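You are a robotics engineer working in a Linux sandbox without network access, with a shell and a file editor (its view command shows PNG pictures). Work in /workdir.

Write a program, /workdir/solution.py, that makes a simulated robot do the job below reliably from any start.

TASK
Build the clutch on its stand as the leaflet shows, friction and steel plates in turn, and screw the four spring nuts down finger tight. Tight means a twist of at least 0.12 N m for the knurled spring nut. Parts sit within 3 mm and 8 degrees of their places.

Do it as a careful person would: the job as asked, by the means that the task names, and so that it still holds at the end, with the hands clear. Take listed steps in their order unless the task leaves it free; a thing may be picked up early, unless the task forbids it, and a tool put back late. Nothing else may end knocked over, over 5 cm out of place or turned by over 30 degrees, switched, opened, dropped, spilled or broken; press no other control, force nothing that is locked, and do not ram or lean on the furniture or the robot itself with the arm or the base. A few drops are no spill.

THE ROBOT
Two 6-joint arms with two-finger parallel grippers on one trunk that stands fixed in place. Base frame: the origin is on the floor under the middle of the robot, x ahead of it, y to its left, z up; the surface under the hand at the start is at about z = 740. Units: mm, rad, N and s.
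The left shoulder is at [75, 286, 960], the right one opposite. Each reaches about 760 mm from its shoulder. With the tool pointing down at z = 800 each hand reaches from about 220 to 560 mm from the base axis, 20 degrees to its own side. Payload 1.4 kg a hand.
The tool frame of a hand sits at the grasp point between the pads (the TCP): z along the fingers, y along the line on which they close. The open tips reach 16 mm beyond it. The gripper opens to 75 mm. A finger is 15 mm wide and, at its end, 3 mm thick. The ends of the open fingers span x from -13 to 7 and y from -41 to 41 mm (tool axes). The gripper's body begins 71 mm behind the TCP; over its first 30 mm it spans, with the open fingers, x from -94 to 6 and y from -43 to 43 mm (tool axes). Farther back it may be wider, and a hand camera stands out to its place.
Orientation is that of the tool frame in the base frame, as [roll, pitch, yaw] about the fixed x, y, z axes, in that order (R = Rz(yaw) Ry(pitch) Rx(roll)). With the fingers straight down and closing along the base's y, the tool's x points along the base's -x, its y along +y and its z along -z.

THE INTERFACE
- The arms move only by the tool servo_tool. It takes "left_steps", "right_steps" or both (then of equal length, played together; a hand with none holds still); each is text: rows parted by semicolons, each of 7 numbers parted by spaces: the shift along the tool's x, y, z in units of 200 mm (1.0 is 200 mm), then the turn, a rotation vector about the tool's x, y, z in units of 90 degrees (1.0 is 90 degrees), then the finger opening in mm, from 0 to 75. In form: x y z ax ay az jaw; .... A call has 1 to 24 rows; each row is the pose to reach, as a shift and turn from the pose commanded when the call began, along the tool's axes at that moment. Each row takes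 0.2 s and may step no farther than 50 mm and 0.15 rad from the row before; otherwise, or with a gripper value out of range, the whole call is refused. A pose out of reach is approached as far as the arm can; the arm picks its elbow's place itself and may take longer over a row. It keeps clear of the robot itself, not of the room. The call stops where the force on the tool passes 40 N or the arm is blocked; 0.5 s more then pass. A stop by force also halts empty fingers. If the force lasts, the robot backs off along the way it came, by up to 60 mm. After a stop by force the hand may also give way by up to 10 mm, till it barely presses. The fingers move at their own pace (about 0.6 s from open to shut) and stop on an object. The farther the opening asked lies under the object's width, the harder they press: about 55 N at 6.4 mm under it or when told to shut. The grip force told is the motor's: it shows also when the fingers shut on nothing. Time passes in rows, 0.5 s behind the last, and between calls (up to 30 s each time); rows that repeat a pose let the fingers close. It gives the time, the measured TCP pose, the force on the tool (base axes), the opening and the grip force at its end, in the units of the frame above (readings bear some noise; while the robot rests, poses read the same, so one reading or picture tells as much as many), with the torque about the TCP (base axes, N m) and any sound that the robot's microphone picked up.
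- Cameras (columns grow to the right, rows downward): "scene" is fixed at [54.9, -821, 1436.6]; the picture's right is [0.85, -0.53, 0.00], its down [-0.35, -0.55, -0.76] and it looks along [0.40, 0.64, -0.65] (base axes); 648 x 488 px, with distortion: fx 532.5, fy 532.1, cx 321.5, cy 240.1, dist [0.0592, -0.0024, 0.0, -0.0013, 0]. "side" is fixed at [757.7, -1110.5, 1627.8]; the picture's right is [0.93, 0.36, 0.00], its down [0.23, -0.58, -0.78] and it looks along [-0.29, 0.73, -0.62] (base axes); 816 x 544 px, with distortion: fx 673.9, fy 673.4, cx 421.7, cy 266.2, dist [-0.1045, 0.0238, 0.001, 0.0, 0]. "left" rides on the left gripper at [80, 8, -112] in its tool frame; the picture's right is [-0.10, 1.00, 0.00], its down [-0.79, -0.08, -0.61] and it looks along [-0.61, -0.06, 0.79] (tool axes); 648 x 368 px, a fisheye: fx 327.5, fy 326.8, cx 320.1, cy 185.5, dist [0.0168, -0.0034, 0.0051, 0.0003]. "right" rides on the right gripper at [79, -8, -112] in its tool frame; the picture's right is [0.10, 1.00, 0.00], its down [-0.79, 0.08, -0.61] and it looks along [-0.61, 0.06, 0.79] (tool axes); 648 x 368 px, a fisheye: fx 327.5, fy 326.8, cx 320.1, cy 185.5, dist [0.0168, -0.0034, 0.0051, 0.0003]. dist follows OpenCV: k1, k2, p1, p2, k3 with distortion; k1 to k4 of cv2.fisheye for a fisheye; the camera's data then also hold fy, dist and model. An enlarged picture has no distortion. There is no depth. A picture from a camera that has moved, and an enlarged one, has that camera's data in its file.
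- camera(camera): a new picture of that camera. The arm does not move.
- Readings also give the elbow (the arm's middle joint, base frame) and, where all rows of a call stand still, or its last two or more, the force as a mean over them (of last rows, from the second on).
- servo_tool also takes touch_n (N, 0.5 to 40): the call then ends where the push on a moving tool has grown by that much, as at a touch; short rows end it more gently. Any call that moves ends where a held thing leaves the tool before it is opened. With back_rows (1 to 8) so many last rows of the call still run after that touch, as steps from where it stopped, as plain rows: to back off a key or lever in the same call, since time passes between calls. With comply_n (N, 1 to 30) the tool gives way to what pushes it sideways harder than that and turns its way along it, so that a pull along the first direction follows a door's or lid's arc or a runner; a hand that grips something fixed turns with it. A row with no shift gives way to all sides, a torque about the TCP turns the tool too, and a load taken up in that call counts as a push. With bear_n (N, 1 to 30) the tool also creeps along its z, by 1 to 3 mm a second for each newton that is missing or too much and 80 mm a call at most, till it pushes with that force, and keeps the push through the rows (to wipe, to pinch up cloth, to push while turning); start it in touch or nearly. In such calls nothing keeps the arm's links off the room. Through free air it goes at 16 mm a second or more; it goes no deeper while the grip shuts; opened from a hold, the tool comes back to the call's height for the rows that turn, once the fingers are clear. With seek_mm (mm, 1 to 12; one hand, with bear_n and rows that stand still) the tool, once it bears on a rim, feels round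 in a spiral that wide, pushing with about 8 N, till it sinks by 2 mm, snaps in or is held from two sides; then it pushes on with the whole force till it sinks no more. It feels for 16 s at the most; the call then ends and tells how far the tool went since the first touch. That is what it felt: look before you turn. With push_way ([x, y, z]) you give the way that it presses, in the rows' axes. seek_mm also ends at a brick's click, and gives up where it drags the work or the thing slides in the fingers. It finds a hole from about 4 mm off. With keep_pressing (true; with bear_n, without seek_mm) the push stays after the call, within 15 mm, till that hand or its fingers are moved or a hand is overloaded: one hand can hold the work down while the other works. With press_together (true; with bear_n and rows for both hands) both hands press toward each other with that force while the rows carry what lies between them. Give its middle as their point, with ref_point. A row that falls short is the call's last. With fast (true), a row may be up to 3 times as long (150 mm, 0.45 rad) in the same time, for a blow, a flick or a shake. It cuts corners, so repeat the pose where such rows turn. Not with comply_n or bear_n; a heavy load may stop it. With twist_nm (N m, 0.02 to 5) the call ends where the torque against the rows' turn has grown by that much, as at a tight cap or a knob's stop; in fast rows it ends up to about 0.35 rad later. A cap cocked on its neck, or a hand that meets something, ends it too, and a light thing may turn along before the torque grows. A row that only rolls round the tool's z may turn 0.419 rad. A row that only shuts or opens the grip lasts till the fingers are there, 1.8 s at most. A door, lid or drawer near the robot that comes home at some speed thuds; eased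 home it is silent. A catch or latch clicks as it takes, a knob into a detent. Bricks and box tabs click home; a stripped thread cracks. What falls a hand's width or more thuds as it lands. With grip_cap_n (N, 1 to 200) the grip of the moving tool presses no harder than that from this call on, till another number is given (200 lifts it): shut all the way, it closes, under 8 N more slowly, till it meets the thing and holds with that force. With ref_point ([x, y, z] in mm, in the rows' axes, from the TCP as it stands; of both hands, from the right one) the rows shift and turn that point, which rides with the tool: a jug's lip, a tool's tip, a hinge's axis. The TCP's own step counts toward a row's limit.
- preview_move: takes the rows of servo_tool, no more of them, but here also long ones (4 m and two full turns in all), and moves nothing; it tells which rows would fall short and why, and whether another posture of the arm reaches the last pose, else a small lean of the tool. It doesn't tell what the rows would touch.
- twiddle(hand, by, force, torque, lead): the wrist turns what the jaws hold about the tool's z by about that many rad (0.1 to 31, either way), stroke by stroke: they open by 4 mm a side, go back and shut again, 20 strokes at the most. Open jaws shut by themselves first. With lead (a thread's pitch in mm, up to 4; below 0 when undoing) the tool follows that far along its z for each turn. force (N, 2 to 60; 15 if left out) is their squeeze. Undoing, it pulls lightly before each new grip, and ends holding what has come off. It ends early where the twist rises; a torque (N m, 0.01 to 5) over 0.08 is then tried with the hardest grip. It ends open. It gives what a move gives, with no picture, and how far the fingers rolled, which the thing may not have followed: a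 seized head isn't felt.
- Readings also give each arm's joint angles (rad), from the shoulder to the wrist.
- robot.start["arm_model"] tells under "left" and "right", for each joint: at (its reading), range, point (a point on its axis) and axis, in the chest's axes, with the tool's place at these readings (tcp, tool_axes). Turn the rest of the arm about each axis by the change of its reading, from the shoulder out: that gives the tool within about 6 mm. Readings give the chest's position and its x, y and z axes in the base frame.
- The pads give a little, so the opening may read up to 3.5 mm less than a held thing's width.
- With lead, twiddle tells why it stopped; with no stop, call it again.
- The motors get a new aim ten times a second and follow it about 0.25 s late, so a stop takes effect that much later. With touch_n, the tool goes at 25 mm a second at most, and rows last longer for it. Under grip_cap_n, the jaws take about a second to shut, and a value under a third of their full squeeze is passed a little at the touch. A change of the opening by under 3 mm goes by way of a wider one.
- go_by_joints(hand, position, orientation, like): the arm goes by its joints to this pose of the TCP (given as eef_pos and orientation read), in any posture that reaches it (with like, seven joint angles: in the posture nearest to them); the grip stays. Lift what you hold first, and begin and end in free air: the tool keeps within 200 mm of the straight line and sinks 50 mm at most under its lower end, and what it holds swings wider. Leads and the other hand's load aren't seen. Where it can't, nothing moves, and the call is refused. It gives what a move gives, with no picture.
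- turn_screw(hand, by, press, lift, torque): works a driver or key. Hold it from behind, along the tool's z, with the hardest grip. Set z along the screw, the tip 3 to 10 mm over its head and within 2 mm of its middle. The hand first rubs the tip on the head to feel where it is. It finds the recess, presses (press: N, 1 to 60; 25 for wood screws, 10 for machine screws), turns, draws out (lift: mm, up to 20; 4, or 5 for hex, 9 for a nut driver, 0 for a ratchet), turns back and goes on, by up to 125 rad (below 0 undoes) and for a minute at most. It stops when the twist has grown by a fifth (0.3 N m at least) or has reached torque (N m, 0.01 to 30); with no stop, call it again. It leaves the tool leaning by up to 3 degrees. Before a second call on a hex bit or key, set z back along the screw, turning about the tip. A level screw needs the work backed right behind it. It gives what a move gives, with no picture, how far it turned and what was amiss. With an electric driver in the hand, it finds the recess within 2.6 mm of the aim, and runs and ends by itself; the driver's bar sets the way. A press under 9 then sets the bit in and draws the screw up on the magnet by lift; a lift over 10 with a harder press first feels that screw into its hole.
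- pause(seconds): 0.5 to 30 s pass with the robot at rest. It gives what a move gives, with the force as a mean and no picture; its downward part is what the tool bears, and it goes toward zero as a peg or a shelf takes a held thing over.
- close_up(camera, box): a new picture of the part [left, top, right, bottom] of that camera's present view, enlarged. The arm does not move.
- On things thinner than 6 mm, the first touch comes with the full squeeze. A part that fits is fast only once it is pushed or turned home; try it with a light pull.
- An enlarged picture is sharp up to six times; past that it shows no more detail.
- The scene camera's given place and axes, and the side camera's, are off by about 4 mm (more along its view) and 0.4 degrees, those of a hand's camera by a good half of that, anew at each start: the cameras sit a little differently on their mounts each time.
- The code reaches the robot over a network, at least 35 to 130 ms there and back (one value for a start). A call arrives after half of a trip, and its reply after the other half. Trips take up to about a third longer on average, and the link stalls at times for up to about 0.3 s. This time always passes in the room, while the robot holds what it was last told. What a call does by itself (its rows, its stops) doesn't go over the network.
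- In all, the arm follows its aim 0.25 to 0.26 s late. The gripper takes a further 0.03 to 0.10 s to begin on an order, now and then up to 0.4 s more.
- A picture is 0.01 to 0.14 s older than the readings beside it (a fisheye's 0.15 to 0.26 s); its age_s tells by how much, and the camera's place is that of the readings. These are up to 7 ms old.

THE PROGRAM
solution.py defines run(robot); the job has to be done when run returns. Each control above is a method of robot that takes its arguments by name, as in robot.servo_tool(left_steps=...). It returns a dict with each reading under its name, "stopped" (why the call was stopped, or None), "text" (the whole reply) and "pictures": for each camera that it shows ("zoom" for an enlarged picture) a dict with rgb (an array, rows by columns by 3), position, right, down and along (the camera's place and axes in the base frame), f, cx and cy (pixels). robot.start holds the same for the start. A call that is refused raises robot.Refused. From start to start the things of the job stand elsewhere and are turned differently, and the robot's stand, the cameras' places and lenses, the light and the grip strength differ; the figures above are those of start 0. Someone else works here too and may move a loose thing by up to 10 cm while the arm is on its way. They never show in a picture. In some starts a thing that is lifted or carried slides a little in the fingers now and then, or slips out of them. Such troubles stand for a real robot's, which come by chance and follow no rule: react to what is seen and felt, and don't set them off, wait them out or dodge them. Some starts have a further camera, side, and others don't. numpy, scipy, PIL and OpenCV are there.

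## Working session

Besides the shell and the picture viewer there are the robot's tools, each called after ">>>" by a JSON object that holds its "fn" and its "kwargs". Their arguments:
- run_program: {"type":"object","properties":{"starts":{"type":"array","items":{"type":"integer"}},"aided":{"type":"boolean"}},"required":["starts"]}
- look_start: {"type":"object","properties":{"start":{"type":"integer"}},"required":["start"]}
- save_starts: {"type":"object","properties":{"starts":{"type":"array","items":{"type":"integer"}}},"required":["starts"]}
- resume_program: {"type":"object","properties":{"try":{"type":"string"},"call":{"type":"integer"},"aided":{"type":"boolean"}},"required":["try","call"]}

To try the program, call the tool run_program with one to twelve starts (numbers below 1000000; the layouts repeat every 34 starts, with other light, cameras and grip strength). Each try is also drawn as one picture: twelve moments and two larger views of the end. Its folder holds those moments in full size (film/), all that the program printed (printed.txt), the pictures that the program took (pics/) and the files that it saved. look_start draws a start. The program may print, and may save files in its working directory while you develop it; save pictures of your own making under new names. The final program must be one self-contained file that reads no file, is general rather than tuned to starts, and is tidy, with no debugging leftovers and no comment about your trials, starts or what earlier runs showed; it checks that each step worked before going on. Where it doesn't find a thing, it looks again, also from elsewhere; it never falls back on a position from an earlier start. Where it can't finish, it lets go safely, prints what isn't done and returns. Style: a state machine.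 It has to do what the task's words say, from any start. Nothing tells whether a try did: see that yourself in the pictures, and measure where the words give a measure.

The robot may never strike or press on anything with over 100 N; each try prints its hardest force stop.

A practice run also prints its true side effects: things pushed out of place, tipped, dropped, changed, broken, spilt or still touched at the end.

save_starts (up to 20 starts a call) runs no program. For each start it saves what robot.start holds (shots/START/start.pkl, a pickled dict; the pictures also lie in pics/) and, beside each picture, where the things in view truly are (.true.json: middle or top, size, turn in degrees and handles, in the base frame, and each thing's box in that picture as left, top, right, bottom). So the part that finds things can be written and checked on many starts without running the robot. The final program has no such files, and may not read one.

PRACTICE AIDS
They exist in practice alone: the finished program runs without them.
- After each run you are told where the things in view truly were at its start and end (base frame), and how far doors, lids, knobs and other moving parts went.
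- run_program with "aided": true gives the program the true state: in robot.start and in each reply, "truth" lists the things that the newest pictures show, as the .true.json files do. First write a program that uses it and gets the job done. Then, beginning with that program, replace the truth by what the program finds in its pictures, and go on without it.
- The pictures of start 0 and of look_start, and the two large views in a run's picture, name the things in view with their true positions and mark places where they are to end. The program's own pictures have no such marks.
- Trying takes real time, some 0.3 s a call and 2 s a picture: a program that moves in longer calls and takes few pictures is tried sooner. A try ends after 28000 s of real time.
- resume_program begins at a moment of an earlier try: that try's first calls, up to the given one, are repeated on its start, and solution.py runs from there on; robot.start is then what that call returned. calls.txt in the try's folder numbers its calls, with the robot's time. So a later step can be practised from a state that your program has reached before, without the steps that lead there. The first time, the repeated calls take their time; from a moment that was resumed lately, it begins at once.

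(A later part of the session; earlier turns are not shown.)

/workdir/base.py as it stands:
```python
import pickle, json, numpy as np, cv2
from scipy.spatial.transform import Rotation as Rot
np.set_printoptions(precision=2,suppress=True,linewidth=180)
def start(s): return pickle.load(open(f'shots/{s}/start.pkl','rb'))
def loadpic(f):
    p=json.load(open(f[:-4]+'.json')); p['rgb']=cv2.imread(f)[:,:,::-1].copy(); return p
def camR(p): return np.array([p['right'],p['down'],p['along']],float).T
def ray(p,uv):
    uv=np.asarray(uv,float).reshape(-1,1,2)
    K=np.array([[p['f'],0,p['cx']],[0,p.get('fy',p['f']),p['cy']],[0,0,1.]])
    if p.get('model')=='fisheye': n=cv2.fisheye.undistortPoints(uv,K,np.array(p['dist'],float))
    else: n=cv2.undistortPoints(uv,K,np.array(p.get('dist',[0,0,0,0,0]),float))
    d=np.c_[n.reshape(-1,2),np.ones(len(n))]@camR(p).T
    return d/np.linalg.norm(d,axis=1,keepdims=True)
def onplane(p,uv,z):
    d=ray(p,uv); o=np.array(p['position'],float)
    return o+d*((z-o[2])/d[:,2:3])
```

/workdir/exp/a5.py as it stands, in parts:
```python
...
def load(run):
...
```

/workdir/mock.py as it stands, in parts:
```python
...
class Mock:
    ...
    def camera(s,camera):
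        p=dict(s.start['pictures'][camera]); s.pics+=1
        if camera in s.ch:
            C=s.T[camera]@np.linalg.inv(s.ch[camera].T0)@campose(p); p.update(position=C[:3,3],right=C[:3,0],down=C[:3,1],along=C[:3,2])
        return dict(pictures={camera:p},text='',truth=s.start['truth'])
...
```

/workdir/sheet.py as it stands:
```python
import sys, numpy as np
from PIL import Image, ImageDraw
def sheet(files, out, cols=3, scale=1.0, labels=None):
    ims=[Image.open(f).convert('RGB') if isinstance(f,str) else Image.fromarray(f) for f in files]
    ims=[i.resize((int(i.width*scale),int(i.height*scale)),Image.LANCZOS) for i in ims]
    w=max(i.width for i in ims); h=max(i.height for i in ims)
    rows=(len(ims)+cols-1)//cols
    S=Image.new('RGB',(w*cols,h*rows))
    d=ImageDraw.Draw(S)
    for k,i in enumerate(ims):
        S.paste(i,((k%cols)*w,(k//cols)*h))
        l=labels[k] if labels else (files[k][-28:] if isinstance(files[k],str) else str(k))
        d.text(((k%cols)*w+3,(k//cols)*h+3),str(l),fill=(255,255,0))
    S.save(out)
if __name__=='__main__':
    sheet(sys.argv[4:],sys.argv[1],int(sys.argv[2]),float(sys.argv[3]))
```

View /workdir/v/a.png

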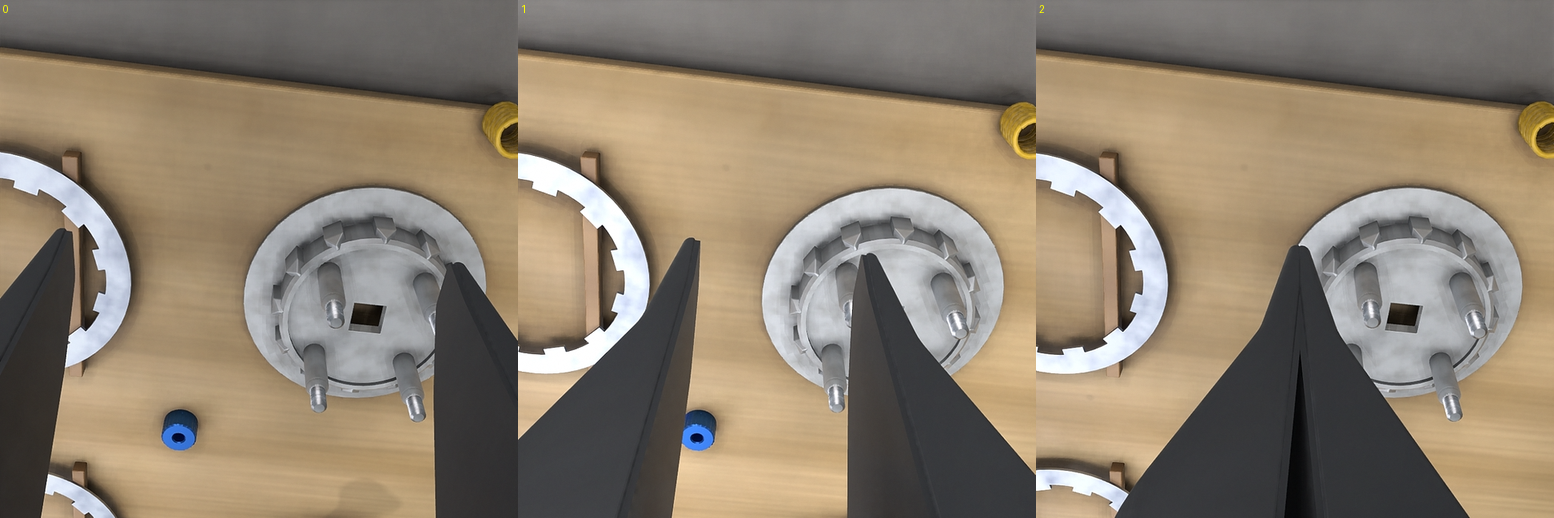

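View /workdir/v/b.png

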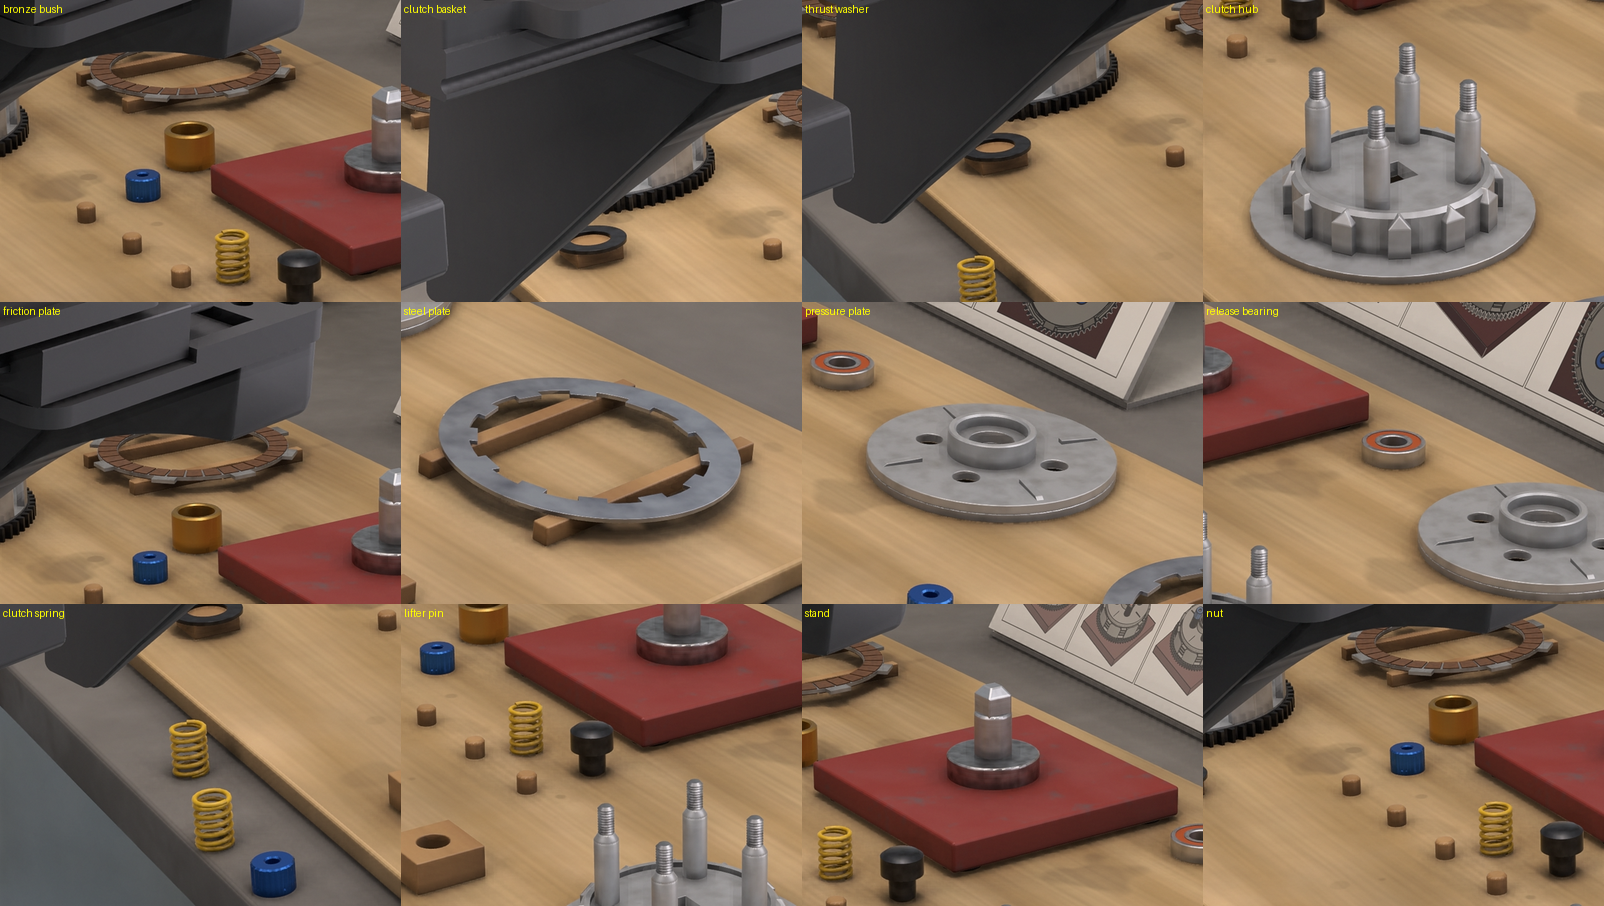

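```bash
mkdir -p /workdir/src && cd /workdir && cat > src/a_geometry.py <<'EOF'
import cv2
import numpy as np
from numpy.linalg import inv, norm
from scipy.optimize import least_squares
from scipy.spatial import ConvexHull
from scipy.spatial.transform import Rotation

# ---------------------------------------------------------------------------
# Geometry. Lengths are in mm; poses are 4 x 4 matrices in the base frame.
# ---------------------------------------------------------------------------

DEG = np.pi / 180
EX, EY, EZ = np.eye(3)


def unit(v):
    return v / np.maximum(norm(v, axis=-1, keepdims=True), 1e-12)


def rot(vector):
    return Rotation.from_rotvec(np.array(vector, float)).as_matrix()


def rotvec(R):
    return Rotation.from_matrix(np.array(R)).as_rotvec()


def pose(place=(0, 0, 0), R=np.eye(3)):
    T = np.eye(4)
    T[:3, :3], T[:3, 3] = R, place
    return T


def spin(degrees):
    return pose(R=rot(EZ * degrees * DEG))


def raised(T, height):
    return pose(EZ * height) @ T


def carry(T, points):
    return np.asarray(points, float) @ T[:3, :3].T + T[:3, 3]


def nudged(T, step):
    """T shifted by step[:3] and turned about its own origin by step[3:]."""
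    return pose(T[:3, 3] + step[:3], rot(step[3:]) @ T[:3, :3])


def step_to(A, B):
    """The step that nudges A into B."""
    return np.r_[B[:3, 3] - A[:3, 3], rotvec(B[:3, :3] @ A[:3, :3].T)]


def yaw_of(T):
    return np.arctan2(T[1, 0] - T[0, 1], T[0, 0] + T[1, 1]) / DEG


def tilt_of(T):
    return np.arccos(np.clip(T[2, 2], -1, 1)) / DEG


def wrap(angle, period=360):
    return (angle + period / 2) % period - period / 2


def hand_pose(place, yaw=0, tilt=0, lean=0):
    """Fingers down; tilt swings the tips away from the camera, about the closing line."""
    R = rot(EZ * yaw * DEG) @ rot(-EY * tilt * DEG) @ rot(EX * lean * DEG)
    return pose(place, R @ np.diag([-1.0, 1, -1]))


class Chain:
    """Kinematics of one arm, for many joint vectors at once."""

    JOINTS = [0, 1, 3, 4, 5, 6]

    def __init__(self, model, chest):
        self.zero = np.array(model["at"])[self.JOINTS]
        self.low, self.high = np.array(model["range"])[self.JOINTS].T
        self.points = np.array(model["point"])[self.JOINTS] + chest
        self.axes = unit(np.array(model["axis"])[self.JOINTS])
        self.home = pose(np.array(model["tcp"]) + chest, rot(rotvec(np.array(model["tool_axes"]).T)))
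        self.twists = np.zeros((6, 4, 4))
        for twist, axis, point in zip(self.twists, self.axes, self.points):
            twist[:3, :3] = np.cross(np.eye(3), axis)
            twist[:3, 3] = np.cross(point, axis)

    def frames(self, q):
        """Tool poses, and a point and the direction of each joint's axis."""
        turn = (np.atleast_2d(q) - self.zero)[..., None, None]
        links = np.eye(4) + np.sin(turn) * self.twists + (1 - np.cos(turn)) * (self.twists @ self.twists)
        for j in range(1, 6):
            links[:, j] = links[:, j - 1] @ links[:, j]
        points = np.einsum("njab,jb->nja", links[..., :3, :3], self.points) + links[..., :3, 3]
        axes = np.einsum("njab,jb->nja", links[..., :3, :3], self.axes)
        return links[:, 5] @ self.home, points, axes

    def tool(self, q):
        T = self.frames(q)[0]
        return T if np.ndim(q) > 1 else T[0]

    def guess(self, targets):
        wrist = targets[:, :3, 3] - 190 * targets[:, :3, 2] - self.points[0]
        q = np.tile([0, 0.6, 1.2, 1.3, np.pi / 2, 0], (len(targets), 1))
        q[:, 0] = np.arctan2(wrist[:, 1], wrist[:, 0])
        heading = np.arctan2(-targets[:, 0, 1], targets[:, 1, 1])
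        q[:, 5] = np.clip(wrap(q[:, 0] - heading, 2 * np.pi), self.low[5], self.high[5])
        return q

    def solve(self, targets, seed=None):
        """Joint vectors for the tool poses, and which of them reach their pose."""
        q = self.guess(targets) if seed is None else np.array(np.broadcast_to(seed, (len(targets), 6)))
        todo = np.arange(len(q))
        for _ in range(40):
            T, points, axes = self.frames(q[todo])
            turn = rotvec(targets[todo, :3, :3] @ T[:, :3, :3].transpose(0, 2, 1))
            error = np.c_[targets[todo, :3, 3] - T[:, :3, 3], 200 * turn]
            J = np.concatenate([np.cross(axes, T[:, None, :3, 3] - points), 200 * axes], 2)
            step = np.linalg.solve(J @ J.transpose(0, 2, 1) + 9 * np.eye(6), J @ error[..., None])[..., 0]
            step /= np.maximum(1, np.abs(step).max(1, keepdims=True) / 0.35)
            q[todo] = np.clip(q[todo] + step, self.low, np.minimum(self.high, [9, 9, 9, 9, 9, 9]))
            todo = todo[np.abs(error).max(1) > 0.02]
            if not len(todo):
                break
        reached = np.ones(len(q), bool)
        reached[todo] = False
        return q, reached
EOF
cat > src/b_shapes.py <<'EOF'


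# ---------------------------------------------------------------------------
# Shapes: what each thing looks like, as rings and convex blocks about its z.
# ---------------------------------------------------------------------------

def ring(inner, outer, bottom, top, x=0, y=0):
    return x, y, inner, outer, bottom, top


def block(*layers):
    """Corners of a convex block from its rectangles (z, x from, x to, half width in y)."""
    return np.array([(x, y, z) for z, x0, x1, w in layers for x in (x0, x1) for y in (-w, w)], float)


def around(count, corners, first=0):
    return [carry(spin(first + 360 * k / count), corners) for k in range(count)]


class Shape:
    """Gives the edges that an eye sees of a solid, and tells what the solid hides."""

    SKIN = 0.15

    def __init__(self, rings=(), blocks=(), circles=(), lines=(), spacing=2.0):
        self.rings, self.spacing = np.array(rings, float).reshape(-1, 6), spacing
        circles, lines, faces = list(circles), list(lines), []
        for x, y, inner, outer, bottom, top in self.rings:
            circles += [(x, y, r, z) for r in (inner, outer) if r for z in (bottom, top)]
        for corners in blocks:
            hull = ConvexHull(corners)
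            faces.append(np.unique(hull.equations.round(5), axis=0))
            for i, j in np.ndindex(hull.neighbors.shape):
                k = hull.neighbors[i, j]
                if k > i and hull.equations[i, :3] @ hull.equations[k, :3] < 0.97:
                    lines.append(corners[np.delete(hull.simplices[i], j)])
        most = max(map(len, faces), default=1)
        self.faces = np.array([np.resize(f, (most, 4)) for f in faces]).reshape(-1, most, 4)
        pieces = [self.circle(*c) for c in circles] + [self.line(*ends) for ends in lines]
        self.creases = np.vstack(pieces)

    def circle(self, x, y, radius, z):
        a = np.linspace(0, 2 * np.pi, int(2 * np.pi * radius / self.spacing) + 4, endpoint=False)
        c, s, o = np.cos(a), np.sin(a), 0 * a
        return np.c_[x + radius * c, y + radius * s, z + o, -s, c, o]

    def line(self, a, b):
        a, b = np.array(a, float), np.array(b, float)
        count = int(round(norm(b - a) / self.spacing))
        along = (np.arange(count)[:, None] + 0.5) / max(count, 1)
        return np.c_[a + along * (b - a), np.tile(unit(b - a), (count, 1))]

    def edges(self, eye):
        """Points and tangents of the edges in view of the eye, in the shape's frame."""
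        pieces = [self.creases]
        for x, y, _, radius, bottom, top in self.rings:
            dx, dy = eye[:2] - (x, y)
            if np.hypot(dx, dy) > 1.05 * radius:
                for side in (-1, 1):
                    a = np.arctan2(dy, dx) + side * np.arccos(radius / np.hypot(dx, dy))
                    foot = x + radius * np.cos(a), y + radius * np.sin(a)
                    pieces.append(self.line((*foot, bottom), (*foot, top)))
        edges = np.vstack(pieces)
        edges = edges[~self.hides(eye, edges[:, :3])]
        return edges[:, :3], edges[:, 3:]

    def hides(self, eye, points, skin=SKIN):
        """Which points the solid, shrunk by skin, hides from the eye."""
        way = eye - points + 1e-7
        x, y, inner, outer, bottom, top = self.rings.T[..., None]
        px, py, flat = points[:, 0] - x, points[:, 1] - y, (way[:, :2] ** 2).sum(1)
        nearest = -(px * way[:, 0] + py * way[:, 1]) / flat
        miss = px ** 2 + py ** 2 - nearest ** 2 * flat
        wall = np.sqrt(np.maximum((outer - skin) ** 2 - miss, 0) / flat)
        bore = np.sqrt(np.maximum((inner > 0) * (inner + skin) ** 2 - miss, 0) / flat)
        a, b = (bottom + skin - points[:, 2]) / way[:, 2], (top - skin - points[:, 2]) / way[:, 2]
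        enter = np.maximum(np.maximum(np.minimum(a, b), nearest - wall), 0)
        leave = np.minimum(np.minimum(np.maximum(a, b), nearest + wall), 1)
        hidden = ((leave > enter) & ((enter < nearest - bore) | (leave > nearest + bore))).any(0)
        if len(self.faces):
            rate = self.faces[..., :3] @ way.T
            cross = -(self.faces[..., :3] @ points.T + self.faces[..., 3:] + skin) / rate
            enter = np.where(rate < 0, cross, 0).max(1)
            hidden |= (np.where(rate > 0, cross, 1).min(1) > np.maximum(enter, 0)).any(0)
        return hidden


def finger_shape():
    """The finger on the tool's +y side, its pad at y = 0."""
    layers = [(15.0, -5, 6, 3), (0, -21, 6.5, 5), (-15, -37, 6.5, 8), (-35, -60, 7, 14), (-60, -94, 7, 22)]
    corners = [np.array([(x, y, z) for x in (x0, x1) for y in (0, t)], float) for z, x0, x1, t in layers]
    return Shape(blocks=[np.vstack(pair) for pair in zip(corners, corners[1:])])


STAND = Shape(
    [ring(0, 20, 0, 10), ring(0, 8.4, 10, 29.5)],
    [block((-12, -60, 60, 60), (0, -60, 60, 60)), block((29.5, -6, 6, 6), (38, -6, 6, 6), (42.5, -2.5, 2.5, 2.5))],
    spacing=3)
EOF
cat > src/c_vision.py <<'EOF'


# ---------------------------------------------------------------------------
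# Vision: fitting shapes to the edges in a picture.
# ---------------------------------------------------------------------------

def eye_of(picture):
    axes = np.array([picture["right"], picture["down"], picture["along"]], float).T
    return pose(picture["position"], rot(rotvec(axes)))


class View:
    """An undistorted picture, the pose of its camera, and solids that stand in the way."""

    def __init__(self, picture, eye, blockers=()):
        self.eye, self.blockers = eye, list(blockers)
        self.f, self.centre = picture["f"], np.array([picture["cx"], picture["cy"]])
        self.rgb = cv2.GaussianBlur(picture["rgb"].astype(np.float32), (0, 0), 0.8)
        self.tone = 8 * np.sqrt(self.rgb + 6)
        self.size = np.array(self.rgb.shape[1::-1])

    def project(self, points):
        local = (np.atleast_2d(points) - self.eye[:3, 3]) @ self.eye[:3, :3]
        return self.f * local[:, :2] / np.maximum(local[:, 2:], 1e-3) + self.centre

    def rays(self, pixels):
        flat = (np.atleast_2d(pixels) - self.centre) / self.f
        return np.c_[flat, np.ones(len(flat))] @ self.eye[:3, :3].T

    def at_height(self, pixels, z):
        rays = self.rays(pixels)
        return self.eye[:3, 3] + rays * (z - self.eye[2, 3]) / np.minimum(rays[:, 2:], -1e-3)

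    def scale(self, point):
        """Pixels to the mm at a point."""
        return self.f / max((point - self.eye[:3, 3]) @ self.eye[:3, 2], 1)

    def inside(self, pixels, margin=4):
        return ((pixels > margin) & (pixels < self.size - 1 - margin)).all(1)

    def shows(self, points, others=()):
        seen = self.inside(self.project(points))
        for solids, skin in ((self.blockers, -1.2), (others, Shape.SKIN)):
            for shape, T in solids:
                back = inv(T)
                seen[seen] = ~shape.hides(carry(back, self.eye[:3, 3]), carry(back, points[seen]), skin)
        return seen

    def sample(self, image, pixels):
        pixels = pixels.astype(np.float32)
        return cv2.remap(image, pixels[..., 0], pixels[..., 1], cv2.INTER_LINEAR, borderMode=cv2.BORDER_REPLICATE)

    def outline(self, body, T):
        """Edges in view of a body (shapes with their poses in its frame) at T: points, pixels, normals."""
        solids = [(shape, T @ local) for shape, local in body]
        points, ahead = [], []
        for k, (shape, place) in enumerate(solids):
            edge, tangent = shape.edges(carry(inv(place), self.eye[:3, 3]))
            seen = self.shows(carry(place, edge), solids[:k] + solids[k + 1:])
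            points.append(carry(place, edge[seen]))
            ahead.append(carry(place, edge[seen] + 0.01 * tangent[seen]))
        points, ahead = np.vstack(points), np.vstack(ahead)
        pixels = self.project(points)
        along = unit(self.project(ahead) - pixels)
        return points, pixels, np.c_[along[:, 1], -along[:, 0]]

    def nearest_edges(self, pixels, normals, reach):
        """Along each normal: the offset of the likeliest edge, and its strength."""
        span = int(np.ceil(reach)) + 2
        steps = np.arange(-span, span + 1)
        line = pixels[:, None] + steps[:, None] * normals[:, None]
        aside = 1.5 * normals[:, None, ::-1] * (1, -1)
        profile = sum(self.sample(self.tone, line + k * aside) for k in (-1, 0, 1)) / 3
        slope = norm(profile[:, 2:] - profile[:, :-2], axis=2)
        a, b, c = slope[:, :-2], slope[:, 1:-1], slope[:, 2:]
        strength = b / (b + 12) * ((b >= a) & (b >= c) & (b > 2.5))
        best = (strength * np.exp(-1.5 * (steps[2:-2] / reach) ** 2)).argmax(1)
        a, b, c, strength = (m[np.arange(len(best)), best] for m in (a, b, c, strength))
        return steps[2:-2][best] + 0.5 * (a - c) / np.minimum(a - 2 * b + c, -1e-6) * (strength > 0), strength

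    def edge_maps(self, shrink):
        """For eight directions, how strong an edge runs near each pixel of the shrunken picture."""
        small = cv2.resize(self.tone, None, fx=1 / shrink, fy=1 / shrink, interpolation=cv2.INTER_AREA)
        gx, gy = cv2.Sobel(small, -1, 1, 0) / 4, cv2.Sobel(small, -1, 0, 1) / 4
        maps = np.array([norm(np.cos(a) * gx + np.sin(a) * gy, axis=2) for a in np.arange(8) * np.pi / 8])
        maps = np.maximum(maps - 0.7 * np.roll(maps, 4, 0) - 1, 0)
        return np.array([cv2.GaussianBlur(m / (m + 12), (0, 0), 0.9) for m in maps], np.float32)


class Fit:
    """A pose found in a picture; match tells how well the shape's edges are borne out."""

    def __init__(self, T, match=0.0, count=0, information=None):
        self.T, self.match, self.count, self.information = T, match, count, information


def refine(views, body, T, expected, doubt, reaches=(8, 5, 3, 2, 2)):
    """Draws the body's edges onto the pictures' edges. doubt: mm along and degrees about x, y, z."""
    prior = np.diag(1 / (np.array(doubt, float) * [1, 1, 1, DEG, DEG, DEG]) ** 2)
    for reach in reaches:
        found = []
        for view in views:
            points, pixels, normals = view.outline(body, T)
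            if len(points):
                offset, strength = view.nearest_edges(pixels, normals, reach)
                found.append((view, carry(inv(T), points), pixels + offset[:, None] * normals, normals, strength))
        strength = np.concatenate([f[4] for f in found] + [[]])
        if len(strength) < 12:
            return Fit(T)
        for width in np.maximum(0.7, reach * np.array([0.7, 0.5, 0.4, 0.3])):
            errors, rows = [], []
            for view, local, goal, normals, _ in found:
                points = carry(T, local)
                pixels = view.project(points)
                depth = (points - view.eye[:3, 3]) @ view.eye[:3, 2]
                pull = np.c_[view.f * normals, -(normals * (pixels - view.centre)).sum(1)] @ view.eye[:3, :3].T
                pull /= depth[:, None]
                errors.append(((pixels - goal) * normals).sum(1))
                rows.append(np.c_[pull, np.cross(points - T[:3, 3], pull)])
            error, J = np.concatenate(errors), np.vstack(rows)
            weight = strength / (1 + (error / width) ** 2) ** 2 * min(1, 150 / len(error)) / width ** 2
            information = J.T @ (J * weight[:, None])
            pull = J.T @ (weight * error) + prior @ step_to(expected, T)
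            T = nudged(T, -np.linalg.solve(information + prior, pull))
    return Fit(T, float(np.mean(strength * np.exp(-0.5 * error ** 2))), len(error), information)


def scan(view, body, guesses, span, grain):
    """Slides each guess over the picture by up to span mm, in steps of grain mm; best first."""
    scale = view.scale(guesses[0][:3, 3])
    shrink = max(1.0, grain * scale)
    reach = int(np.ceil(span * scale / shrink))
    maps = np.pad(view.edge_maps(shrink), ((0, 0), (reach + 1,) * 2, (reach + 1,) * 2))
    windows = np.lib.stride_tricks.sliding_window_view(maps, (2 * reach + 1,) * 2, (1, 2))
    results = []
    for T in guesses:
        _, pixels, normals = view.outline(body, T)
        if len(pixels) < 12:
            continue
        some = slice(None, None, len(pixels) // 400 + 1)
        u, v = np.round((pixels[some] + 0.5) / shrink + 0.5).astype(int).T
        direction = np.round(np.arctan2(normals[some, 1], normals[some, 0]) * 8 / np.pi).astype(int) % 8
        score = windows[direction, v, u].mean(0)
        row, column = np.unravel_index(score.argmax(), score.shape)
        middle = view.project(T[:3, 3]) + shrink * np.array([column - reach, row - reach])
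        place = view.eye[:3, 3] + view.rays(middle)[0] * view.f / view.scale(T[:3, 3])
        results.append(Fit(pose(place, T[:3, :3]), score.max(), len(pixels)))
    return sorted(results, key=lambda fit: -fit.match)
EOF
cat > lib.py <<'EOF'
"""dev: exec the source modules into one namespace, plus drawing helpers"""
import glob as _g
for _f in sorted(_g.glob('/workdir/src/[a-z]_*.py')): exec(compile(open(_f).read(),_f,'exec'))
import pickle,sys,time,json,glob,os
from sheet import sheet
np.set_printoptions(precision=2,suppress=True,linewidth=200)
def draw(view,items,up=1,gain=1.0):
    im=np.clip(view.rgb*gain,0,255).astype(np.uint8)
    if up!=1: im=cv2.resize(im,None,fx=up,fy=up,interpolation=cv2.INTER_CUBIC)
    for body,T in items:
        P,px,n=view.outline(body,T)
        if not len(P): continue
        off,st=view.nearest_edges(px,n,2)
        for u,o,s in zip(px,off,st):
            c=(0,255,0) if s>0 and abs(o)<1.0 else (255,0,255)
            x,y=np.round((u+0.5)*up-0.5).astype(int); im[y:y+1+(up>1),x:x+1+(up>1)]=c
    return im
def one(shape): return [(shape,np.eye(4))]
EOF
cat > exp/b1.py <<'EOF'
import sys; sys.path.insert(0,'/workdir')
from lib import *
d=pickle.load(open('runs/005_start0/cal.pkl','rb')); S=pose(d['S'])
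ims=[];out=[]
for k,x in enumerate(d['D']):
    t=time.time()
    v=View(x['zoom'],eye_of(x['zoom']))
    c=scan(v,one(STAND),[S@spin(y) for y in (-6,0,6)],70,3)[0]
    f=refine([v],one(STAND),c.T,c.T,[20,20,20,5,5,5],(24,16,10,6,3,2,2))
    print(k,x['side'],'%.2f %.2f'%(c.match,f.match),f.count,step_to(S,f.T)/[1,1,1,DEG,DEG,DEG],'%.2f'%(time.time()-t)) if k%6==0 or f.match<0.3 else 0
    if k%10==0: ims.append(draw(v,[(one(STAND),f.T)]))
sheet(ims,'v/a.png',3,1)
EOF
python3 exp/b1.py
```

```text
0 right 0.47 0.32 402 [ 1.93  1.51 10.97  1.26  0.61 -1.98] 0.04
6 right 0.48 0.32 388 [-2.78  0.72 13.41  1.86  1.21 -0.28] 0.02
12 right 0.43 0.36 396 [-3.51  2.91 -5.5   3.12  1.34 -1.82] 0.02
18 right 0.45 0.32 401 [ 1.05  7.32  3.55  2.31  1.   -1.65] 0.02
24 right 0.44 0.36 356 [-2.85  1.8  -3.89  2.89  1.06 -2.06] 0.02
26 right 0.45 0.29 388 [ 4.39 -6.41 16.07  1.17  0.26 -2.14] 0.02
27 right 0.43 0.29 394 [ 5.08  1.5  12.85  2.3   0.33 -0.91] 0.02
30 left 0.45 0.36 396 [-13.35  -9.59  -8.28  -5.03   3.26   3.79] 0.02
36 left 0.43 0.38 395 [ 12.28 -11.51  27.94  -5.18   0.86   2.98] 0.02
42 left 0.45 0.27 386 [ 1.9  -8.87 15.34 -4.4   2.26  4.86] 0.02
48 left 0.41 0.33 355 [12.2  -4.02  8.46 -2.22  1.27  5.08] 0.02
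54 left 0.45 0.34 386 [ 7.11 -7.68 25.47 -5.04  1.96  3.15] 0.02
```

View /workdir/v/a.png

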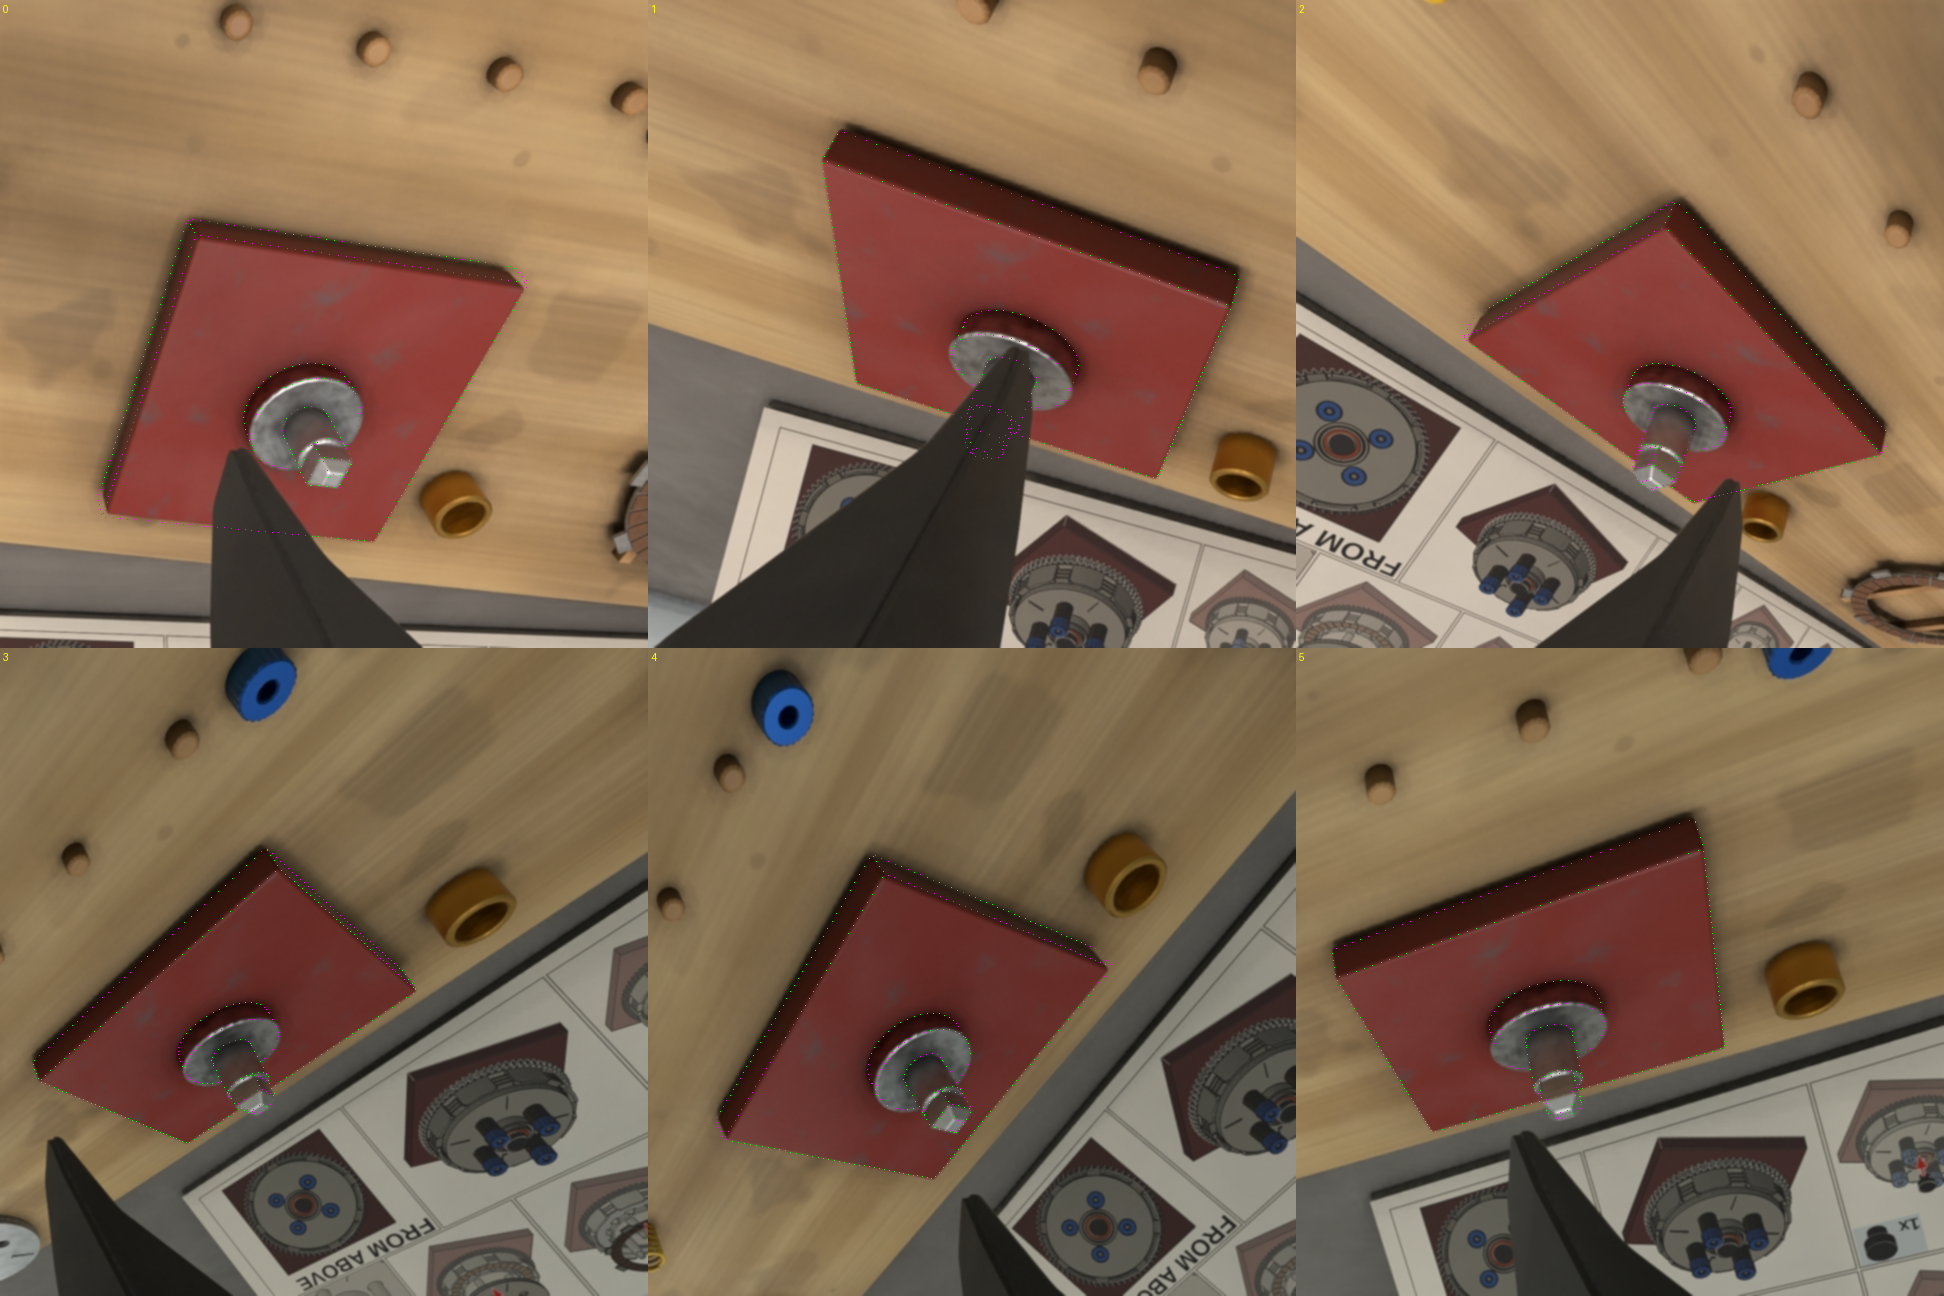

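```bash
cd /workdir && cat >> lib.py <<'EOF'
def tune(build,params,data,doubt=[20,20,20,5,5,5],steps=(1.0,0.5,0.25),fixed=(),others=None):
    """data: list of [view,T]; coordinate search of the dimensions"""
    def total(p,keep=False):
        b=one(build(**p)); s=0
        for x in data:
            f=refine([x[0]],b,x[1],x[1],doubt,(3,2)); s+=f.match
            if keep: x[1]=f.T
        return s/len(data)
    best=total(params,True)
    for st in steps:
        for k in params:
            if k in fixed: continue
            for sg in (1,-1):
                moved=False
                for _ in range(4):
                    p=dict(params); p[k]+=sg*st; s=total(p)
                    if s>best+1e-4: params=p; best=s; moved=True
                    else: break
                if moved: break
            best=total(params,True)
        print('%.3f'%best,{k:round(v,2) for k,v in params.items()},flush=True)
    return params
EOF
cat > exp/b2.py <<'EOF'
import sys; sys.path.insert(0,'/workdir')
from lib import *
FING=finger_shape()
def fingers(T,o): return [(FING,T@pose([0,o/2,0])),(FING,T@np.diag([1,-1,1,1.])@pose([0,o/2,0]))]
data=[];meta=[]
for run in ('005_start0','005_start19'):
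  d=pickle.load(open(f'runs/{run}/cal.pkl','rb')); S=pose(d['S'])
  for k,x in enumerate(d['D']):
    v=View(x['zoom'],eye_of(x['zoom']),fingers(x['T'],75))
    c=scan(v,one(STAND),[S@spin(y) for y in (-6,0,6)],70,3)[0]
    f=refine([v],one(STAND),c.T,c.T,[20,20,20,5,5,5],(24,16,10,6,3,2,2))
    data.append([v,f.T]); meta.append((run,x['side'],x['q'],x['T'],x['cmd']))
def build(W,H,cr,cz,sr,sz,qw,qz,tw,tz,Wt):
    return Shape([ring(0,cr,0,cz),ring(0,sr,cz,sz)],[block((-H,-W,W,W),(0,-Wt,Wt,Wt)),block((sz,-qw,qw,qw),(qz,-qw,qw,qw),(tz,-tw,tw,tw))],spacing=3)
p=tune(build,dict(W=59.7,H=12,cr=20,cz=10,sr=8.4,sz=29.5,qw=6,qz=38,tw=2.5,tz=42.5,Wt=59.7),data[::3],fixed=['Wt'],steps=(0.8,0.4,0.2))
b=one(build(**p)); out=[]
for (v,T),m in zip(data,meta):
    f=refine([v],b,T,T,[20,20,20,5,5,5],(6,4,3,2,2)); out.append(m+(inv(v.eye)@f.T,f.match,f.information,v.eye))
pickle.dump(out,open('exp/b2.pkl','wb'))
v,T=data[10]; ims=[]
for k in (3,25,70,100):
    v=data[k][0]; T=v.eye@out[k][5]; im=draw(v,[(b,T)],2); c=(v.project(T[:3,3])[0]*2).astype(int); c=np.clip(c,400,896); ims.append(im[c[1]-400:c[1]+400,c[0]-400:c[0]+400])
sheet(ims[:2],'v/a.png',2,1)
EOF
time python3 exp/b2.py
```

```text
0.457 {'W': 60.5, 'H': 12, 'cr': 20.8, 'cz': 10, 'sr': 8.4, 'sz': 29.5, 'qw': 6, 'qz': 38.8, 'tw': 3.3, 'tz': 42.5, 'Wt': 59.7}
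0.460 {'W': 60.5, 'H': 12, 'cr': 20.8, 'cz': 10, 'sr': 8.4, 'sz': 29.9, 'qw': 6, 'qz': 38.8, 'tw': 3.3, 'tz': 42.5, 'Wt': 59.7}
0.461 {'W': 60.5, 'H': 12, 'cr': 20.8, 'cz': 10, 'sr': 8.4, 'sz': 29.7, 'qw': 5.8, 'qz': 38.6, 'tw': 3.1, 'tz': 42.5, 'Wt': 59.7}
real	0m20.625s
user	0m19.523s
sys	0m1.239s
```

View /workdir/v/a.png

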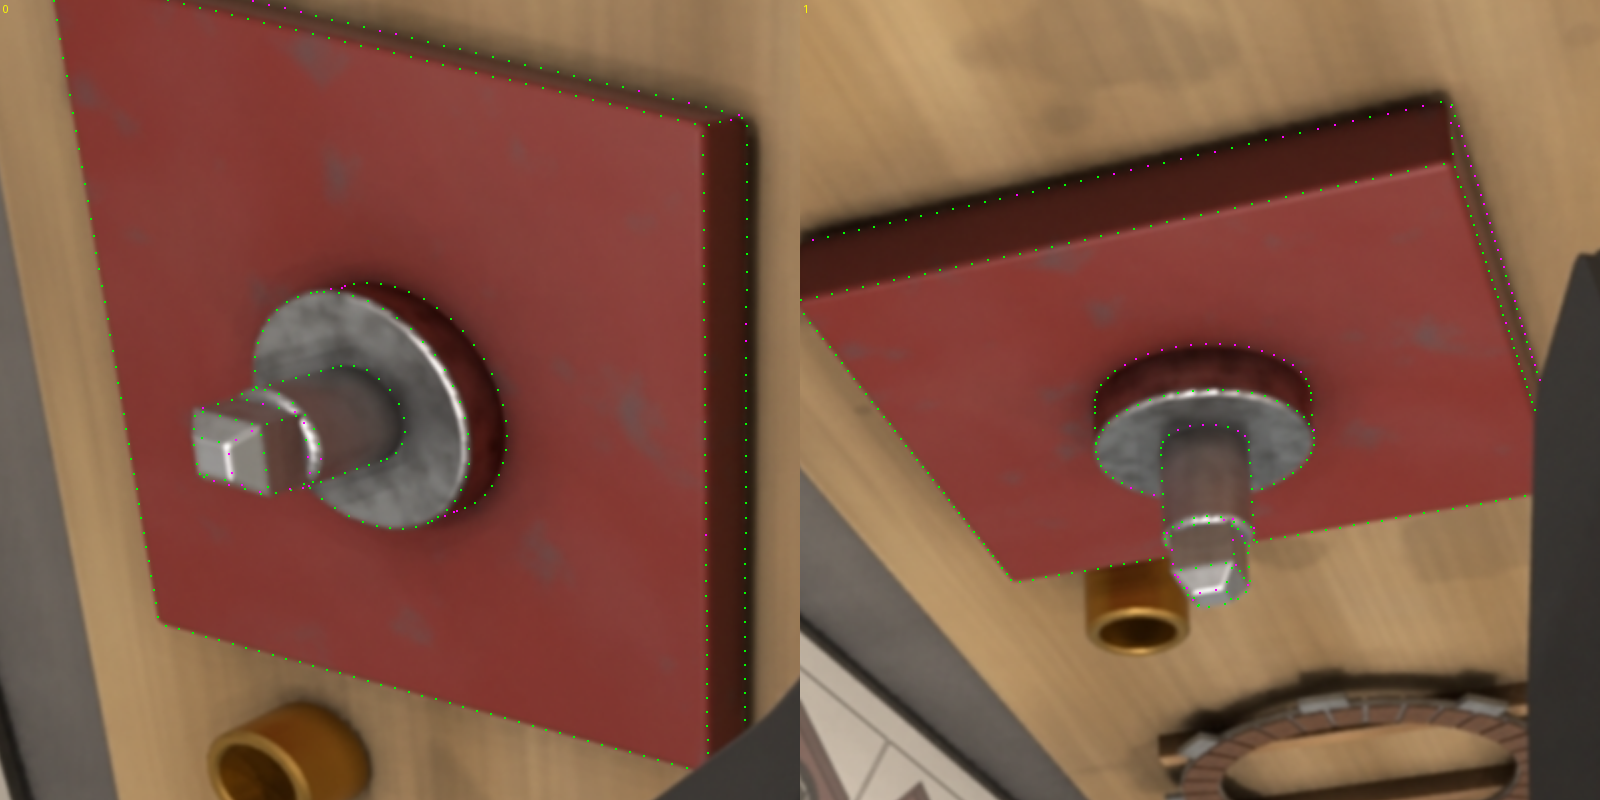

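```bash
cd /workdir && cat > exp/b3.py <<'EOF'
import sys; sys.path.insert(0,'/workdir')
from lib import *
from base import start
O=pickle.load(open('exp/b2.pkl','rb'))
def load(ch,q):
    T,P,A=ch.frames(q)
    ms=[(1,(P[:,1]+P[:,2])/2,1.5),(2,(P[:,2]+P[:,3])/2,1.0),(3,P[:,4],0.4),(5,T[:,:3,3]-130*T[:,:3,2]-30*T[:,:3,0],1.0)]
    tau=np.zeros((len(T),6))
    for j in range(6):
        for l,c,m in ms:
            if l>=j: tau[:,j]+=(np.cross(c-P[:,j],[0,0,-9.81*m])*A[:,j]).sum(1)/1000
    return tau
for run,s in (('005_start0',0),('005_start19',19)):
  for side in ('right','left'):
    st=start(s); ch=Chain(st['arm_model'][side],np.array([0,0,960.]))
    X=[o for o in O if o[0]==run and o[1]==side]; q=np.array([o[2] for o in X]); M=np.array([o[5] for o in X])
    C=inv(X[0][3])@X[0][8]; tau=load(ch,q); S0=X[0][8]@X[0][5]
    def res(x,use):
        T=ch.tool(q+x[:6]*DEG+tau*x[19:25]*DEG*use[1])@nudged(C,x[6:12]*[1,1,1,DEG,DEG,DEG]); S=pose(x[12:15])@spin(x[15]); r=[]
        for Ti,Mi in zip(T,M):
            Mi=Mi.copy(); Mi[:3,3]*=1+x[16]*use[0]/100
            r.append(step_to(S,Ti@Mi)/[1,1,1,DEG/4,DEG/4,DEG/4])
        return np.r_[np.ravel(r),x[:6]/[0.3,4,4,4,4,4],x[6:9]/5,x[9:12]/0.2,x[16:]/3]
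    for use in ((0,0),(1,0),(1,1)):
        x0=np.zeros(25); x0[12:15]=S0[:3,3]
        x=least_squares(res,x0,args=(use,),loss='soft_l1').x; r=res(x,use)[:6*len(X)].reshape(-1,6)/[1,1,1,4,4,4]
        print(run,side,use,'rms',r.std(0),'dq',x[:6].round(1),'mount',x[6:9].round(1),'S',x[12:16].round(1),'scale %.1f'%x[16],x[20:24])
EOF
python3 exp/b3.py
```

```text
005_start0 right (0, 0) rms [1.88 2.66 1.56 0.37 0.2  0.19] dq [-0.  -0.3  0.7  0.1  2.4 -1.6] mount [1.4 0.4 0.1] S [ 499.2 -119.8  761.1   -0.7] scale 0.0 [0. 0. 0. 0.]
005_start0 right (1, 0) rms [1.88 2.5  1.44 0.38 0.2  0.19] dq [-0.  -0.1  0.5  0.   2.4 -1.6] mount [ 2.2  0.6 -0.9] S [ 500.9 -118.9  759.7   -0.8] scale 0.8 [0. 0. 0. 0.]
005_start0 right (1, 1) rms [1.83 2.49 1.06 0.34 0.17 0.19] dq [-0.  -1.5  1.4  0.7  2.5 -1.6] mount [ 0.5  0.3 -1.7] S [ 498.  -120.3  767.6   -0.7] scale -0.1 [ 0.09 -0.23  0.8  -1.28]
005_start0 left (0, 0) rms [1.89 2.04 1.97 0.35 0.59 0.18] dq [ 0.  -0.8 -0.4  3.2  2.6 -4.6] mount [ 3.6  0.3 -6.2] S [496.3 -96.7 774.4   1. ] scale 0.0 [0. 0. 0. 0.]
005_start0 left (1, 0) rms [1.82 2.02 1.85 0.35 0.58 0.18] dq [ 0.  -0.6 -0.6  3.1  2.6 -4.6] mount [ 4.   0.3 -6.7] S [497.6 -98.1 772.7   1. ] scale 0.5 [0. 0. 0. 0.]
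005_start0 left (1, 1) rms [1.79 2.01 1.79 0.37 0.56 0.18] dq [ 0.  -1.1 -1.5  3.   2.6 -4.6] mount [ 4.2  0.3 -5.8] S [496.4 -96.9 772.2   1. ] scale 0.3 [ 0.03  0.26 -0.19  0.86]
005_start19 right (0, 0) rms [2.1  2.86 1.19 0.29 0.16 0.19] dq [ 0.  -0.4  0.7 -2.1  1.9  0.2] mount [ 3.2 -1.8 -1.5] S [ 507.4 -115.3  761.    -0.4] scale 0.0 [0. 0. 0. 0.]
005_start19 right (1, 0) rms [2.08 2.73 1.12 0.29 0.16 0.19] dq [ 0.  -0.2  0.5 -2.   1.9  0.2] mount [ 4.  -1.7 -2.6] S [ 509.2 -114.3  760.3   -0.4] scale 0.7 [0. 0. 0. 0.]
005_start19 right (1, 1) rms [2.04 2.7  0.89 0.27 0.13 0.19] dq [-0.  -1.4  1.  -1.5  1.9  0.2] mount [ 2.5 -1.9 -2.8] S [ 506.6 -115.8  766.3   -0.5] scale -0.1 [ 0.08 -0.13  0.65 -0.88]
005_start19 left (0, 0) rms [2.87 1.59 2.51 0.53 0.32 0.27] dq [-0.  -0.2 -0.1 -3.4 -0.3 -0.2] mount [ 2.1 -2.5 -2.1] S [ 514.2 -111.3  767.7    0.1] scale 0.0 [0. 0. 0. 0.]
005_start19 left (1, 0) rms [2.97 1.47 2.43 0.53 0.32 0.27] dq [-0.  -0.  -0.3 -3.4 -0.3 -0.1] mount [ 2.4 -2.5 -2.3] S [ 515.6 -112.6  766.5    0.1] scale 0.4 [0. 0. 0. 0.]
005_start19 left (1, 1) rms [2.79 1.41 2.26 0.5  0.37 0.26] dq [-0.  -1.1 -0.6 -3.3 -0.3 -0.2] mount [ 0.5 -2.4 -5.2] S [ 512.2 -110.   771.7    0.1] scale -0.2 [ 0.05  0.21 -0.43 -0.96]
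```

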